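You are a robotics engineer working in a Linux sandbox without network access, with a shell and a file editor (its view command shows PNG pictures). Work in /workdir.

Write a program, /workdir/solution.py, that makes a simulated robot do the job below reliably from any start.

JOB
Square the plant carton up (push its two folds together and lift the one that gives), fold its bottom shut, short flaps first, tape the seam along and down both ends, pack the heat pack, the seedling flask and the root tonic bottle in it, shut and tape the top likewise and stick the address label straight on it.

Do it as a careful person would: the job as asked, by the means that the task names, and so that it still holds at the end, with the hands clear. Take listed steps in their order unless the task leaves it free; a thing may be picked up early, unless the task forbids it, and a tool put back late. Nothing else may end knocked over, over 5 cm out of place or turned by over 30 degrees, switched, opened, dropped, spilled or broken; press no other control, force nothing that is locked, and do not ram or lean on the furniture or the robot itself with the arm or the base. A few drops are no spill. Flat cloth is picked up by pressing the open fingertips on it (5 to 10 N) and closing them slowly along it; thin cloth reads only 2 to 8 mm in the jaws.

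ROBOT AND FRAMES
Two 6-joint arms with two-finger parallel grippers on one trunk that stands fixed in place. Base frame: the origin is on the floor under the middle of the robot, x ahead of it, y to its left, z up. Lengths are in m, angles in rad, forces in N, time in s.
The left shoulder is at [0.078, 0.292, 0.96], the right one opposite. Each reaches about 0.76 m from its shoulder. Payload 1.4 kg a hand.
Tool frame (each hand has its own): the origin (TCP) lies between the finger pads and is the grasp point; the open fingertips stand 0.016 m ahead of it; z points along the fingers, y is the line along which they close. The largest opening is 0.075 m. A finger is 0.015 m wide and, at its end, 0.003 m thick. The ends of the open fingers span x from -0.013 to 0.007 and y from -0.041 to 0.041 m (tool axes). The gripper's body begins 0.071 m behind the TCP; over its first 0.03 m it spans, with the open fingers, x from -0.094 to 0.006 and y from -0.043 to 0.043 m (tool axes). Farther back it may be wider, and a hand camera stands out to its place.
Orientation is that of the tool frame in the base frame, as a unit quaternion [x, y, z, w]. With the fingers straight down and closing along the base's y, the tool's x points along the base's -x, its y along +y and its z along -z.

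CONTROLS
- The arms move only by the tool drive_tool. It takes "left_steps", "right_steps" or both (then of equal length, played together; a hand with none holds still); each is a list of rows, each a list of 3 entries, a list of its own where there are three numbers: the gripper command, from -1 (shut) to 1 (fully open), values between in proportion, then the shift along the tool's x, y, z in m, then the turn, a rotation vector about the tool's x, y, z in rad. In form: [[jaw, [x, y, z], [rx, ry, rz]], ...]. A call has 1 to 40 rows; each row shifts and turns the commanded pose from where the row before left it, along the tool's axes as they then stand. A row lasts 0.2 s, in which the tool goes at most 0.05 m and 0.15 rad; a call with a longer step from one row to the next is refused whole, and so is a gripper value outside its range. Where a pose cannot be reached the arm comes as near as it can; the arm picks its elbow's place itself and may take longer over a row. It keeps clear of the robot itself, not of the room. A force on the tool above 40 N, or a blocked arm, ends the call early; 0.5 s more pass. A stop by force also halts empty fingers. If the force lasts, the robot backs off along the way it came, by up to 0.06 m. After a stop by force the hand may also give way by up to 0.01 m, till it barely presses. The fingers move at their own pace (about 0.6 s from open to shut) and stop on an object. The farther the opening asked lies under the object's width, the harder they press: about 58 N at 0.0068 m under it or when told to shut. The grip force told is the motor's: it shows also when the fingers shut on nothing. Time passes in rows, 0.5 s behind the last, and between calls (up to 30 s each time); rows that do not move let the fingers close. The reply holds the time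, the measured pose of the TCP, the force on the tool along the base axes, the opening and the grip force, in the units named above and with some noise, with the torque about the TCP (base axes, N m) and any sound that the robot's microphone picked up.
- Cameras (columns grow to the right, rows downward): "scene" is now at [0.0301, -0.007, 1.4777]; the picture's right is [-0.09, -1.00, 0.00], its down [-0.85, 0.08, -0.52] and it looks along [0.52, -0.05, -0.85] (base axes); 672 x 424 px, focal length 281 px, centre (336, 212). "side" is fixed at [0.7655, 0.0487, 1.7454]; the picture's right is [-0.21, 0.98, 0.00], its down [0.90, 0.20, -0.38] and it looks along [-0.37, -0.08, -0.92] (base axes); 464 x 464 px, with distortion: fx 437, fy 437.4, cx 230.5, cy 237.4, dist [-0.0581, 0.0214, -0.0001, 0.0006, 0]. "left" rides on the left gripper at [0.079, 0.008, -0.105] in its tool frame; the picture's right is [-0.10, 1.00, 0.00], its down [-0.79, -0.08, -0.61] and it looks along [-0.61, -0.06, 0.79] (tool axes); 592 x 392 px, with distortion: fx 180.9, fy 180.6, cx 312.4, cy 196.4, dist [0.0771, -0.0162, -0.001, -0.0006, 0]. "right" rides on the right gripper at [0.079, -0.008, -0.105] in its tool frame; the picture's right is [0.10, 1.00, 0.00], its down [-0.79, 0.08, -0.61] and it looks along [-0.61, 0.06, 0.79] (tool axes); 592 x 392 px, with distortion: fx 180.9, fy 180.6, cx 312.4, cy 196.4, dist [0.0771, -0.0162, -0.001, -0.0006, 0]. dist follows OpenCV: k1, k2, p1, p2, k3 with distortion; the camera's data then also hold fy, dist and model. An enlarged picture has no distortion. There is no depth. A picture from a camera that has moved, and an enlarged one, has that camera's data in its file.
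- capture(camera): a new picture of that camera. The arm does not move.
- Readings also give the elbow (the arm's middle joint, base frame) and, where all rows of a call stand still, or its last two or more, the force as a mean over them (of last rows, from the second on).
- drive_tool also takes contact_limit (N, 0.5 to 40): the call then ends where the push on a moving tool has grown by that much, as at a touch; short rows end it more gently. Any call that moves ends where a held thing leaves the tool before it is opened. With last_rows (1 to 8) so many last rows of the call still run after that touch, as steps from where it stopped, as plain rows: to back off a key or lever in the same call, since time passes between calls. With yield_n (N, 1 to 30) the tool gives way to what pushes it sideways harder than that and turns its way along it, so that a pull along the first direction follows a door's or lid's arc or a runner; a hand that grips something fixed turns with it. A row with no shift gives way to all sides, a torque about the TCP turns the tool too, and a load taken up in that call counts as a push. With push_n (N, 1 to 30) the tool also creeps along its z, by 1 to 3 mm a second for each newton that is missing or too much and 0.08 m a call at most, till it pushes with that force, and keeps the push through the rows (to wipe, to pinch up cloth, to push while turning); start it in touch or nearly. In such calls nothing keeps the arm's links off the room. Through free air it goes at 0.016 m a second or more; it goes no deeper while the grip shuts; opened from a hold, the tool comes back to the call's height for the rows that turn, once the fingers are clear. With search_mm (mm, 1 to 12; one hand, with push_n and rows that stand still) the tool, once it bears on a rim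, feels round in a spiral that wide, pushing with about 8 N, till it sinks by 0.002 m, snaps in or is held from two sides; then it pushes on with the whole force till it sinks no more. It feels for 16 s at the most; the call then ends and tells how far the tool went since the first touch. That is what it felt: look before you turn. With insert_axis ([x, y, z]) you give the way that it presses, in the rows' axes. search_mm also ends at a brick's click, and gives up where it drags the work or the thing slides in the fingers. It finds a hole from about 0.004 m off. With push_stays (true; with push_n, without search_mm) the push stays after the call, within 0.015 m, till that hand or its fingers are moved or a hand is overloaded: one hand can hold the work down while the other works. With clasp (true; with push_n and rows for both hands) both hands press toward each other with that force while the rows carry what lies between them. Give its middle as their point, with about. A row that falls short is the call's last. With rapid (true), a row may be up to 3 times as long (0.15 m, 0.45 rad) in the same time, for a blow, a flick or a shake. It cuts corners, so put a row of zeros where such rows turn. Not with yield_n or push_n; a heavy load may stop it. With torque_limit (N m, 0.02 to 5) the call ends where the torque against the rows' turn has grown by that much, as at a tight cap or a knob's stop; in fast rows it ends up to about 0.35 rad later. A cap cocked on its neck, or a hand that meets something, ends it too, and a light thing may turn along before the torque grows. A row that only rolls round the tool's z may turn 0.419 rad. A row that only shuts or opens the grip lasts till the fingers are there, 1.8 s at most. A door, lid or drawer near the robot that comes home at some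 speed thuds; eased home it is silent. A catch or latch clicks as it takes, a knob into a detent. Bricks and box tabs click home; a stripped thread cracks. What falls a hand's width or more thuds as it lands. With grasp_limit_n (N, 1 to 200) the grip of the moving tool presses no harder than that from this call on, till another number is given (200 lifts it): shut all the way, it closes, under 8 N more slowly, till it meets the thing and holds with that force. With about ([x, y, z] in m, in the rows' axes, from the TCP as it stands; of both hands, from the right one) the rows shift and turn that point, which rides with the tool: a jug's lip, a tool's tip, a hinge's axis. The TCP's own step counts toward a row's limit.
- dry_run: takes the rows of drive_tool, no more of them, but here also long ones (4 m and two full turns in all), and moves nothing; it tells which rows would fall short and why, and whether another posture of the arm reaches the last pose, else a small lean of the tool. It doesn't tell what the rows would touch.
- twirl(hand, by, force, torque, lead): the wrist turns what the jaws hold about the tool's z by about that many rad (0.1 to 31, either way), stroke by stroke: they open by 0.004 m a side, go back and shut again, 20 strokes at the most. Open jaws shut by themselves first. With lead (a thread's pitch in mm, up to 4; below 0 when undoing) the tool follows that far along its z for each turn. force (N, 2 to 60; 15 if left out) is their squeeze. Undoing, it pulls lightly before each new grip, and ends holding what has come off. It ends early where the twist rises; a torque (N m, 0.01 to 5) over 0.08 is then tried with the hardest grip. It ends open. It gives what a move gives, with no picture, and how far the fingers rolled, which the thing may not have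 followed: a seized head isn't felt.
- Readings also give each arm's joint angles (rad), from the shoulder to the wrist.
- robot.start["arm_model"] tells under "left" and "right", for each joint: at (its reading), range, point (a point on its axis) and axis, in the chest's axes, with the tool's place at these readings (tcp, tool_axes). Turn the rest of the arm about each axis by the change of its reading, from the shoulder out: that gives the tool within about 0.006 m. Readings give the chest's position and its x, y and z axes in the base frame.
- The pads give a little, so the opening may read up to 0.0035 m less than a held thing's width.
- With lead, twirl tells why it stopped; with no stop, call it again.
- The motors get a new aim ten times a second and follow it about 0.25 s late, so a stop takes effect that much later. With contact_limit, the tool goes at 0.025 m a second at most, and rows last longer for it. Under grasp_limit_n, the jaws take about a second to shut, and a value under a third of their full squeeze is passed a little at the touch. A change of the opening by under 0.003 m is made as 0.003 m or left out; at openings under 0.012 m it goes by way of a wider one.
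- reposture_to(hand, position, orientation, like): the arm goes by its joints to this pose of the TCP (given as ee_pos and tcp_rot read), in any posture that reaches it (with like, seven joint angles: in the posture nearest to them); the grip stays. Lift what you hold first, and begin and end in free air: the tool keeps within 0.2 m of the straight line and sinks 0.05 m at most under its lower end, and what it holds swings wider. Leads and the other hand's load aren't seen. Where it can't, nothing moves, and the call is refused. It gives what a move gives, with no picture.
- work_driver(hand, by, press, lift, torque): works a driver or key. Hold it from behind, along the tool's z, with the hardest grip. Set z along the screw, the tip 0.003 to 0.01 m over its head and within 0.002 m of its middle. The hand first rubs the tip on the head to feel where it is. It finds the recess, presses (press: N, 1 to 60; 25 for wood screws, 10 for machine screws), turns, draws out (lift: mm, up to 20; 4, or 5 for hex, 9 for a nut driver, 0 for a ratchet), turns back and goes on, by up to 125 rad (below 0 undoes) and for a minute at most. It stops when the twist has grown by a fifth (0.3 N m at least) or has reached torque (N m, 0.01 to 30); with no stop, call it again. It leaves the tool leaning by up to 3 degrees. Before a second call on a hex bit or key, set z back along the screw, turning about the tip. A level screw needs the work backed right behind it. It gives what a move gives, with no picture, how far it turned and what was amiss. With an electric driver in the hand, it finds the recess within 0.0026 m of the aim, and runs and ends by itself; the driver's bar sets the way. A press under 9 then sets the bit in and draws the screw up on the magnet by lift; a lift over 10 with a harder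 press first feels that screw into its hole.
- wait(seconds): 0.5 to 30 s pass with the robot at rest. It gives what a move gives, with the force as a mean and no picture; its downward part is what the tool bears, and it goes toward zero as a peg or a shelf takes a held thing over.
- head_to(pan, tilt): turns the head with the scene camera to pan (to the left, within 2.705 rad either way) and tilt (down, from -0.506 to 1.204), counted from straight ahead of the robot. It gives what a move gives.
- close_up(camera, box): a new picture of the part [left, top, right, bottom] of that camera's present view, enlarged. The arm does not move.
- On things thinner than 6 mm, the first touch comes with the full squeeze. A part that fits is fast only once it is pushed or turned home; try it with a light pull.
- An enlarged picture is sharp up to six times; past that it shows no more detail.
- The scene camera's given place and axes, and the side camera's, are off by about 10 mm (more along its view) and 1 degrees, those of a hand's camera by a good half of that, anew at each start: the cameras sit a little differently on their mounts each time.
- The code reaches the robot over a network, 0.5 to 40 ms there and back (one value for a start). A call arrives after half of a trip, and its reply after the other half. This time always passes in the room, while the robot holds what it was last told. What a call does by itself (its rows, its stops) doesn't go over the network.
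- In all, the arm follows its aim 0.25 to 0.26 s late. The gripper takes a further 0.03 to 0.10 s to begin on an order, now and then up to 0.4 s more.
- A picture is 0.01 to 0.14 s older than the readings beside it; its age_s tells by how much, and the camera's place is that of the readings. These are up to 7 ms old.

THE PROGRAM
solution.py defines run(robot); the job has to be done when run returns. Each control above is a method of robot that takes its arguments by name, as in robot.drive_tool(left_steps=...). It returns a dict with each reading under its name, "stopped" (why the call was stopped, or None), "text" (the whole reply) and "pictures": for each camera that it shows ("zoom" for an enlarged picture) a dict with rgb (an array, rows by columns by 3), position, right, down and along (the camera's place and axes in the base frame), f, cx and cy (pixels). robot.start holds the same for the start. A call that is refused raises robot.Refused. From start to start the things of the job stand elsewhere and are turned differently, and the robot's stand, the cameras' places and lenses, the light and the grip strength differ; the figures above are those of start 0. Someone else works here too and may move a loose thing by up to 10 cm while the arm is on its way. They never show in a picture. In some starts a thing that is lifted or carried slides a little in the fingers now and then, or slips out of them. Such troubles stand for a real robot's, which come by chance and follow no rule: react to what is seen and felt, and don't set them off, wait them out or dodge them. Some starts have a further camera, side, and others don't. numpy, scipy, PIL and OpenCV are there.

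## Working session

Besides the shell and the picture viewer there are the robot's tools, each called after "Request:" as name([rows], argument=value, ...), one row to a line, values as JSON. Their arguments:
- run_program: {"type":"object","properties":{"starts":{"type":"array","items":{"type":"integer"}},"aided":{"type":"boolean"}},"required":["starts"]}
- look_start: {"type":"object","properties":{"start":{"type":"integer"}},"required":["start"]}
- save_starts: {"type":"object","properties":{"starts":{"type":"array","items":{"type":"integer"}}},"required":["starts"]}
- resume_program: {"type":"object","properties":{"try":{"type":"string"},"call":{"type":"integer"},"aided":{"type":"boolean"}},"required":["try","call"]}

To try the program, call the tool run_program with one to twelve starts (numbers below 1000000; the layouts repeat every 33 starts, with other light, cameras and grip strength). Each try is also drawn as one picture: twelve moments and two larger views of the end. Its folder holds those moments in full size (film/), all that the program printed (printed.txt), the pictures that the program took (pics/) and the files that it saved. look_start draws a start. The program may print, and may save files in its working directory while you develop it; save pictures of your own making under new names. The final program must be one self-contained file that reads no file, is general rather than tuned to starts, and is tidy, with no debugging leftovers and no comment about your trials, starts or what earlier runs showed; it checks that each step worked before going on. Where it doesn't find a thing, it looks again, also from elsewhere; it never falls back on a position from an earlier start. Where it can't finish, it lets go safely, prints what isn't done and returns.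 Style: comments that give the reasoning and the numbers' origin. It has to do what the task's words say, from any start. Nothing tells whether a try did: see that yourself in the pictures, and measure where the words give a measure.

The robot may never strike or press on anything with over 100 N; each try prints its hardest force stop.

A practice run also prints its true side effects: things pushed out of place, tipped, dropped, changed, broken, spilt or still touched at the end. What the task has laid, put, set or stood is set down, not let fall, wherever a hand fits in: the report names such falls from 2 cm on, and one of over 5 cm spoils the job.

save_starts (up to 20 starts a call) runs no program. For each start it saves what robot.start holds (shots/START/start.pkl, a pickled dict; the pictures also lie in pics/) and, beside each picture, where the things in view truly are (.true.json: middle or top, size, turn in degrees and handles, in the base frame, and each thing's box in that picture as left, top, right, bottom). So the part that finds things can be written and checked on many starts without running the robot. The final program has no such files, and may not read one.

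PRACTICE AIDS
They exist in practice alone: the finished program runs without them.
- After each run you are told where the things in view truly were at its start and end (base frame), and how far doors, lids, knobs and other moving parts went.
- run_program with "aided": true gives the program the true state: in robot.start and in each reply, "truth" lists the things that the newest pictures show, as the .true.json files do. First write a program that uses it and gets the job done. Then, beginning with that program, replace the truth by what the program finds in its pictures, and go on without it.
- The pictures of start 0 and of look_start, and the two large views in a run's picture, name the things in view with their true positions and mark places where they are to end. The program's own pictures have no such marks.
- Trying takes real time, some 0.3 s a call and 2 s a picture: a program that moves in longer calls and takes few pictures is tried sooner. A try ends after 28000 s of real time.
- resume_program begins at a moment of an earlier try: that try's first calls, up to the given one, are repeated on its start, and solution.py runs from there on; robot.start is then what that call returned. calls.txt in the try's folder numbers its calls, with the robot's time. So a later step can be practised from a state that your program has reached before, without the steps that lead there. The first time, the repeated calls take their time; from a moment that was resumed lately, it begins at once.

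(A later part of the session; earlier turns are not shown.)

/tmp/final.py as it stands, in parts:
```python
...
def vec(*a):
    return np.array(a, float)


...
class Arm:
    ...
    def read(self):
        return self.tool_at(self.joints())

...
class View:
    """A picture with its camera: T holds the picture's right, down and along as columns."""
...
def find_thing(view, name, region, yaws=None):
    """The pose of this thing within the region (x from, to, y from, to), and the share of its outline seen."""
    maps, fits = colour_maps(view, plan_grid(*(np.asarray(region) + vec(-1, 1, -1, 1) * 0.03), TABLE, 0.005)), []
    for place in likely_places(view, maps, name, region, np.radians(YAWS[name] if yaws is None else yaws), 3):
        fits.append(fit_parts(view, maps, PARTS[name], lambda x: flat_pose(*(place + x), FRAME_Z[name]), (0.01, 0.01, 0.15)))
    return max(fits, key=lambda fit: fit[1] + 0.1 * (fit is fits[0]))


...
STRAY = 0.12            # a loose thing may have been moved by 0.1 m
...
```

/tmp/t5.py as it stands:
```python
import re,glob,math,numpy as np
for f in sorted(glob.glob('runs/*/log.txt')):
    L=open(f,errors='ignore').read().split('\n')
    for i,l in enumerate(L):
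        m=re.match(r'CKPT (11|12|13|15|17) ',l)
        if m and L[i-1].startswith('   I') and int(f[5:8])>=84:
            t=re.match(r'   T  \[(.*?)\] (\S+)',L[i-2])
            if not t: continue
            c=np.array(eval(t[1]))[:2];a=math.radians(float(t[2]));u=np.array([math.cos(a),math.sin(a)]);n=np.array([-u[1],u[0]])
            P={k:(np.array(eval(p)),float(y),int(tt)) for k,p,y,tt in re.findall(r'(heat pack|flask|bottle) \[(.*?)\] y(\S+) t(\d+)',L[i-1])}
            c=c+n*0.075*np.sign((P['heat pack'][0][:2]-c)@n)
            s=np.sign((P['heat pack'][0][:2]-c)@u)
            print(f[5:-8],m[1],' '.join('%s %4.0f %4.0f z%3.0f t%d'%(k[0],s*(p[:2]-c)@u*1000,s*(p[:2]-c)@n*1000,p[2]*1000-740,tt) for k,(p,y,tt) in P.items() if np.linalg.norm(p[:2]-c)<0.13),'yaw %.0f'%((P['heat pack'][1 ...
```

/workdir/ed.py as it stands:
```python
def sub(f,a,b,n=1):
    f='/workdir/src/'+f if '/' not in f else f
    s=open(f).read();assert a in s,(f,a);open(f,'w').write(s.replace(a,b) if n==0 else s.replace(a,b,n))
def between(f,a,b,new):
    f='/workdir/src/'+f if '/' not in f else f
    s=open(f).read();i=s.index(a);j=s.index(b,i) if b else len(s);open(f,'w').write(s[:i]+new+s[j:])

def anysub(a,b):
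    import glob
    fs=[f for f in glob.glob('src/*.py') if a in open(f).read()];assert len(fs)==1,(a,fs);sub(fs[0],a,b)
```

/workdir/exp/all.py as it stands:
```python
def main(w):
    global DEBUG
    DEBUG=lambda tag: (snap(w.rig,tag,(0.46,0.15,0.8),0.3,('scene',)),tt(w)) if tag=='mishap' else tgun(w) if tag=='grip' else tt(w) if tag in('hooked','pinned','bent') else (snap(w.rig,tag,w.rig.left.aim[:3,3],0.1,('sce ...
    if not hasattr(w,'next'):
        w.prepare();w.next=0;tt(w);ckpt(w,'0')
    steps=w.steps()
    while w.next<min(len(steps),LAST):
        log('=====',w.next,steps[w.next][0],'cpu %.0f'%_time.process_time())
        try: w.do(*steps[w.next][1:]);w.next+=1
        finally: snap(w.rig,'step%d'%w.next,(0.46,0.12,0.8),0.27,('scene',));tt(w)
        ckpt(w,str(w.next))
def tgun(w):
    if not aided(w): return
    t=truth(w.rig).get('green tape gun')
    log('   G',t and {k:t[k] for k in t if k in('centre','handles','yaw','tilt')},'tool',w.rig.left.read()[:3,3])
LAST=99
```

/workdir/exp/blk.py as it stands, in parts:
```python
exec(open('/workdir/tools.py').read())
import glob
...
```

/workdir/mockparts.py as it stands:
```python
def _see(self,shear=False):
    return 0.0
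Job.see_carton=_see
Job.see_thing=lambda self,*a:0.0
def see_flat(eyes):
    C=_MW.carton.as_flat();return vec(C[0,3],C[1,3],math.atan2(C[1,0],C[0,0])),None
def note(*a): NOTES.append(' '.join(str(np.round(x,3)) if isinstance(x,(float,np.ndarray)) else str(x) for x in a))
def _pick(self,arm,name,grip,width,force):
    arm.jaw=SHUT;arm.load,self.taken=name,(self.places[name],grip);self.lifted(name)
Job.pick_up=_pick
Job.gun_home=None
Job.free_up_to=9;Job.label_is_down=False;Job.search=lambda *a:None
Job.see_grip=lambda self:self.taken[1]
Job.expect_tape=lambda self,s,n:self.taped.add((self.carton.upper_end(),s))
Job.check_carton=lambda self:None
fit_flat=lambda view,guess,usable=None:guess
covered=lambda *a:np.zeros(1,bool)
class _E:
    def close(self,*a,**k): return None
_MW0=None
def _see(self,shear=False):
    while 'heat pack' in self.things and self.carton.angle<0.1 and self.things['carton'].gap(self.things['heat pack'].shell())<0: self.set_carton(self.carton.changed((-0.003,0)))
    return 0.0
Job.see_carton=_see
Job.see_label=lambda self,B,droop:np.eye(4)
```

```bash
cd /workdir; python3 /tmp/t5.py | grep ^113; grep -a "down\|carton\|MISH\|pick" runs/113_start147/log.txt | cut -c1-130; awk '/===== 2/,/===== 3/' runs/112_start155/log.txt | grep -av "see \|   I " | cut -c1-190 | head -30; sed -n 128,212p src/h_square.py
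```

```text
113_start147 11 h   53  -23 z 18 t0 yaw -2
113_start147 12 h   53  -23 z 18 t0 f   -2   32 z 43 t0 yaw -2
113_start147 13 h   53  -23 z 18 t0 f   -2   32 z 43 t0 b  -16  -41 z 45 t0 yaw -2
[536] pick heat pack 0.0494 0.05
[544] down heat pack [-0.0017 -0.001   0.0025]
[551] carton False [0.4487 0.02   0.7973] 90.71090654301827 [35919] fill 0.929 off 0.0091
[563] pick flask 0.0516 0.053
[570] down flask [ 0.0003 -0.0025  0.0014]
[577] carton False [0.4462 0.0213 0.7973] 90.71090654301827 [33974] fill 0.926 off 0.0075
[594] pick bottle 0.0221 0.023
[599] down bottle [ 0.0014 -0.0017  0.0008]
[605] carton False [0.4481 0.0213 0.7973] 90.71090654301827 [33638] fill 0.926 off 0.0044
[609] carton False [0.4494 0.0231 0.7973] 90.71090654301827 [18277] fill 0.996 off 0.0060
[619] carton False [ 0.4812 -0.0013  0.7973] 90.71090654301827 [60561] fill 0.918 off 0.0013
[626] carton False [ 0.4812 -0.0006  0.7973] 90.71090654301827 [63628] fill 0.953 off 0.0014
[635] carton False [ 0.4794 -0.0013  0.7973] 90.71090654301827 [62922] fill 0.941 off 0.0030
===== 2 square the carton up cpu 22
[183] flat [ 0.484  -0.0054  0.0969] [ 0.505  -0.0004  0.05  ]
[183] slide flat [0, 0] 0.007163489946148016
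[186] carton False [ 0.4865 -0.006   0.7461] 2.0 [54924] fill 0.995 off 0.0025
[189] behind [array([0.0053, 0.0011, 0.    ]), array([ 0.002 , -0.0005, -0.    ])]
[196] flat [ 0.5017 -0.0015  0.0421] [0.505 0.001 0.05 ]
[199] carton False [ 0.4992 -0.0015  0.7461] 2.0 [58167] fill 0.967 off 0.0025
[211] at edge [-0.1358  0.0005  0.0061]
[212] entered [-0.1308 -0.0003  0.0062]
[217] hooked [-0.124   0.0015  0.0356]
   T  [0.51, 0.069, 0.742] -88.0 0 {'Kb': -18.3, 'Kt': 0.0, 'bw': 178.0, 'Fb': 0.0, 'Ft': 0.0, 'Lb': 0.3, 'Lt': 0.0, 'lw': 2.0}
[224] in [-0.1221 -0.0015  0.009 ]
[229] pinned depth 0.0010 z -0.0020 (np.float64(0.001724481804492405), np.float64(0.002504361039568309))
   T  [0.51, 0.07, 0.742] -88.0 0 {'Kb': -5.5, 'Kt': 0.0, 'bw': 178.0, 'Fb': -0.1, 'Ft': 0.0, 'Lb': 0.3, 'Lt': 0.0, 'lw': 2.0, 'Rb': -0.1}
[229] MISHAP the fingertips did not get into the carton
   T  None None None {'Kb': -5.5, 'Kt': 0.0, 'bw': 178.0, 'Fb': -0.1, 'Ft': 0.0, 'Lb': 0.3, 'Lt': 0.0, 'lw': 2.0, 'Rb': -0.1}
[235] carton False [ 0.5084 -0.0001  0.7461] 2.0 [79726] fill 0.949 off 0.0069
[241] flat [ 0.5118 -0.0001  0.0574] [ 0.5118 -0.0001  0.05  ]
[244] carton False [ 0.5037 -0.0007  0.7461] 2.0 [60989] fill 0.968 off 0.0081
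[253] at edge [-0.1371 -0.0003  0.0059]
[254] entered [-0.1348  0.0008  0.0064]
[259] hooked [-0.1204  0.0058  0.037 ]
   T  [0.516, 0.071, 0.742] -88.0 0 {'Kb': -24.4, 'Kt': 0.0, 'bw': 178.0, 'Fb': 0.2, 'Ft': 0.4, 'Lb': 0.2, 'Lt': -0.0, 'lw': 2.0, 'Rb': 0.0}
[262] in [-0.1196  0.0005  0.0096]
[267] pinned depth 0.0075 z -0.0020 (np.float64(0.0021459987446359467), np.float64(0.006637317573045923))
   T  [0.516, 0.071, 0.742] -88.0 0 {'Kb': -10.6, 'Kt': 0.0, 'bw': 178.0, 'Fb': -0.1, 'Ft': 0.4, 'Lb': 0.2, 'Lt': -0.0, 'lw': 2.0, 'Rb': 0.0}
[267] lift 0.008 (np.float64(0.6108652381980153), 0.2)
   T  [0.516, 0.072, 0.742] -88.0 0 {'Kb': -8.3, 'Kt': 0.0, 'bw': 85.3, 'Fb': 0.4, 'Ft': 0.4, 'Lb': 0.2, 'Lt': -0.0, 'lw': 94.7, 'Rb': 0.8}
[284] carton False [0.5104 0.0236 0.7975] 46.0219361233707 [65171, 65122] fill 0.948 off 0.0019
[284] overbend [0.5104 0.0236] 0 0 0.0034999999999999476

        Without that the stiff creases keep the carton flat, and it would rise as one with the lifted fold.
        The tips grip too well to wedge their way in. So they first hook the upper flap and bend it up as
        far as it goes, by 20 degrees, of which it keeps 7: a gap that they pass freely.
        """
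        left, right = self.rig.arms
        C = self.carton.as_flat()
        X = C[:3, 0]
        left.jaw, right.jaw = SHUT, OPEN
        left.push_at, right.push_at = UPPER_EDGE, TIP_MIDDLE

        def tips(depth, z):
            return tip_pose(apply(C, (depth - FLAT_HALF[0], 0, z)), R, UPPER_EDGE)

        steady = max((tip_pose(apply(C, (0.0, -0.02, FLAT_TOP)), rot(UP, heading) @ rot(EY, -lean) @ frame(-UP, EY))
                      for heading in (1.3, 1.1, 0.9) for lean in (0.55, 0.7)),
                     key=lambda T: min(right.margin(shifted(T, 0.05 * UP)), 0.15))
        self.travel(left, tips(-0.006, 0.05))
        self.travel(right, shifted(steady, 0.05 * UP))
        self.check_carton()
        right.move(steady, step=0.02)
        right.move(steady, push=-17 * UP - 3 * X)
        left.move(tips(-0.006, 0.012), step=0.015)
        left.settle(0.0007)
        left.move(tips(-0.006, 0.0055), step=0.003)
        left.settle(0.0007)
        note("at edge", apply(inv(C) @ left.read(), UPPER_EDGE))
        left.move(tips(0.003, 0.0055), step=0.002, push=3 * X)
        note("entered", apply(inv(C) @ left.read(), UPPER_EDGE))
        left.move(tips(0.005, 0.012), step=0.003, push=4 * X + 3.5 * UP)
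        for z in (0.04, 0.044, 0.048, 0.052):
            left.move(tips(0.011, z), step=0.003, push=left.push)
            if apply(left.read(), UPPER_EDGE)[2] > TABLE + 0.034:
                break
        self.rig.call("wait", seconds=3)
        note("hooked", apply(inv(C) @ left.read(), UPPER_EDGE))
        if DEBUG: DEBUG("hooked")
        left.move(tips(-0.004, 0.03), step=0.004)
        left.move(tips(-0.006, 0.013), step=0.005)
        left.settle(0.001)
        left.move(tips(0.006, 0.012), tips(0.017, 0.011), step=0.003)
        note("in", apply(inv(C) @ left.read(), UPPER_EDGE))
        left.push_at = LOWER_EDGE
        left.move(tips(0.015, 0.008), step=0.001, push=-PIN * UP + X)
        right.move(right.aim)
        right.move_by(0.05 * UP)
        self.park(right)
        view = self.eyes.close(corners(C, FLAT_HALF), margin=0.1)
        seen = flat_pose(*fit_flat(view, vec(*C[:2, 3], yaw_of(C)), ~covered(view, self.hiding(), 0.015)))
        self.set_carton(lying(seen, FLAT_ANGLE))
        x, _, z = apply(inv(seen) @ left.read(), LOWER_EDGE)
        note("pinned depth %.4f z %.4f" % (x + FLAT_HALF[0], z), apart(C, seen))
        if DEBUG: DEBUG("pinned")
        if x + FLAT_HALF[0] < 0.002 or z > 0.004:      # pressed hard, the tips read 6 mm lower than they are
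            raise Mishap("the fingertips did not get into the carton")

    def open_carton(self):
        """Lift the right fold, pressing it toward the left one, and bend the walls up."""
        (left, right), C = self.rig.arms, self.carton.as_flat()
        room, lift = self.plan_lift(C, self.balls(left))
        note("lift", room, lift)
        if room < -0.005:
            raise Mishap("the right hand finds no room at the fold")
        right.push_at = OUTER_TIP
        beside = lifting_pose(C, 0.0, *lift, 0.01)
        self.travel(right, shifted(beside, 0.09 * UP))
        right.move(shifted(beside, 0.01 * UP))
        right.settle()
        right.move(beside, step=0.004)
        right.move(lifting_pose(C, 0.0, *lift), step=0.003, push=6 * C[:3, 1])
        self.bend_walls(C, lift, 0.0, rad(97))

    def bend_walls(self, C, lift, start, end):
        """Turn the right wall from start to end, follow it back as it springs, and take both hands off."""
        (left, right), Y = self.rig.arms, C[:3, 1]
        angles = np.linspace(start, end, math.ceil((end - start) / rad(3)) + 1)[1:]
        # The creases yield at about 3 N across the wall; a squeeze keeps the fold from slipping off the pad.
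        self.rig.play({right: [lifting_pose(C, a, *lift) for a in angles]},
                      {right: [3 * (UP * math.cos(a) + Y * math.sin(a)) + 6 * Y * max(0, math.cos(a)) ** 4 for a in angles]})
        self.rig.call("wait", seconds=SET_TIME)
        if DEBUG: DEBUG("bent")
        rest = rest_angle(end)
        right.move(*(lifting_pose(C, a, *lift) for a in np.linspace(end, rest + rad(5), 11)))
        right.move(shifted(right.aim, -0.04 * Y), shifted(right.aim, -0.06 * Y + 0.05 * UP), step=0.015)
        left.move(left.aim)
```

```bash
cd /workdir; ./tl 113 147 543 549 Rt Lt | cut -c1-160; ./tg 113 147 535 550 heat | cut -c1-100 | grep "|"; grep -n "def hand_balls" -B12 -A22 src/d_room.py src/a_kin.py | cut -d- -f3- | head -60
```

```text
543  l1 0.462 -0.004 0.951 F[-4,3,-4] o49 C 0.496 0.089 0.797 y-37 t90 Lt0 Rt4
544  l15 0.459 -0.005 0.777 F[-3,2,2] o49 C 0.498 0.085 0.797 y-35 t90 Rt3
545  l1 0.461 -0.004 0.777 F[-11,8,1] o49 C 0.498 0.085 0.797 y-35 t90 Rt3
546  l1 0.462 -0.004 0.776 F[-8,3,2] o49 C 0.498 0.085 0.797 y-35 t90 Rt3
547  l3 0.468 -0.010 0.775 F[-7,4,1] o49 C 0.498 0.085 0.797 y-35 t90 Rt3
548  l1 0.470 -0.010 0.774 F[-6,3,1] o60 C 0.498 0.085 0.797 y-35 t90 Rt3
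549  l12 0.459 -0.004 0.975 F[-9,6,-6] o60 C 0.498 0.085 0.797 y-35 t90 Lt-0 Rt3

# ----------------------------------------------------------------- clearance
# The gripper's outline was measured in enlarged pictures. Each finger is a wedge, straight along the
# tool's +x side, where the camera stands out on its stalk.

FINGER = ((0.016, -0.003, 0.008, 0.003), (0.005, -0.014, 0.009, 0.004), (-0.006, -0.025, 0.010, 0.006),
          (-0.023, -0.043, 0.010, 0.015), (-0.040, -0.062, 0.010, 0.025), (-0.052, -0.090, 0.010, 0.028),
          (-0.066, -0.090, 0.010, 0.030))  # z, from x, to x, thickness


src/d_room.py:11:def hand_balls(opening):
    """Balls (x, y, z, radius) in the tool frame that stand for the gripper."""
    balls = [(x, s * (opening / 2 + y), z, 0.0) for z, x0, x1, thick in FINGER for s in (-1, 1) for y in (0, thick)
             for x in np.linspace(x0, x1, 2 + int((x1 - x0) / 0.03))]
    balls += [(x, y, -0.077, 0.010) for x in (-0.085, -0.057, -0.028, 0.0) for y in (-0.035, -0.012, 0.012, 0.035)]
    balls += [(-0.044, 0, z, 0.031) for z in (-0.10, -0.125)] + [(-0.08, 0, -0.098, 0.014)]
    balls += [(x, 0, -0.122, 0.008) for x in (-0.005, 0.012, 0.029, 0.046, 0.063)] + [(0.087, 0, -0.117, 0.021)]
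    return np.array(balls)


FINGER_BALLS = np.count_nonzero(hand_balls(0)[:, 3] == 0)       # these come first


def arm_balls(hand, q):
    """Balls that stand for the wrist's motors and the two links."""
    _, (_, shoulder, elbow, pitch, wrist, _), axes = chain(hand, q)
    balls = [(*wrist, 0.042), (*pitch, 0.045)] + [(*(wrist + 0.04 * axes[4]), 0.04)]
    balls += [(*(pitch + (elbow - pitch) * s), 0.045) for s in np.arange(1, 6) / 5]
    return np.array(balls + [(*(elbow + (shoulder - elbow) * s), 0.05) for s in (0.25, 0.5, 0.75)])


def placed_balls(T, balls):
    return np.column_stack([apply(T, balls[:, :3]), balls[:, 3]])
```

```bash
cd /workdir; python3 - <<'EOF'
exec(open('ed.py').read())
anysub('shove = 0.008 *','shove = 0.014 *')
EOF
cat > /tmp/t1.py <<'EOF'
exec(open('tools.py').read())
for s in (144,148,151,153,157,145):
  for f in sorted(glob.glob('runs/112_start%d/v_*labe*'%s))+sorted(glob.glob('runs/112_start%d/v_*flas*'%s)):
    d,name,region,r,pl,t=pickle.load(open(f,'rb'))
    if region[1]-region[0]>0.1: continue
    v=View.__new__(View);v.__dict__.update(d);c=np.array([np.mean(region[:2]),np.mean(region[2:])])
    T,sh=find_thing(v,name,np.repeat(c,2)+STRAY*vec(-1,1,-1,1))
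    print(f[-22:],T[:2,3].round(3),round(sh,2),end=' | ')
  print()
EOF
python3 /tmp/t1.py; ./mk exp/all.py; ./final /tmp/final.py
```

```text
tart144/v_068_labe.pkl [ 0.443 -0.321] 1.0 | tart144/v_070_labe.pkl [0.721 0.011] 0.51 | tart144/v_053_flas.pkl [ 0.477 -0.317] 0.75 | tart144/v_057_flas.pkl [0.613 0.602] 0.48 | 
tart148/v_067_labe.pkl [ 0.477 -0.21 ] 1.0 | tart148/v_069_labe.pkl [ 0.681 -0.075] 0.54 | tart148/v_071_labe.pkl [0.681 0.25 ] 0.46 | tart148/v_053_flas.pkl [ 0.508 -0.195] 0.65 | 
tart151/v_068_labe.pkl [ 0.571 -0.313] 1.0 | tart151/v_054_flas.pkl [ 0.604 -0.309] 0.7 | 
tart153/v_068_labe.pkl [ 0.419 -0.253] 1.0 | tart153/v_054_flas.pkl [ 0.448 -0.233] 0.57 | 
tart157/v_069_labe.pkl [ 0.39  -0.365] 1.0 | tart157/v_071_labe.pkl [0.648 0.06 ] 0.62 | tart157/v_053_flas.pkl [ 0.423 -0.363] 0.68 | tart157/v_057_flas.pkl [0.518 0.54 ] 0.5 | 
tart145/v_053_flas.pkl [ 0.488 -0.313] 0.68 | tart145/v_057_flas.pkl [0.603 0.6  ] 0.39 | 
/tmp/final.py 2838 lines; longest 149
```

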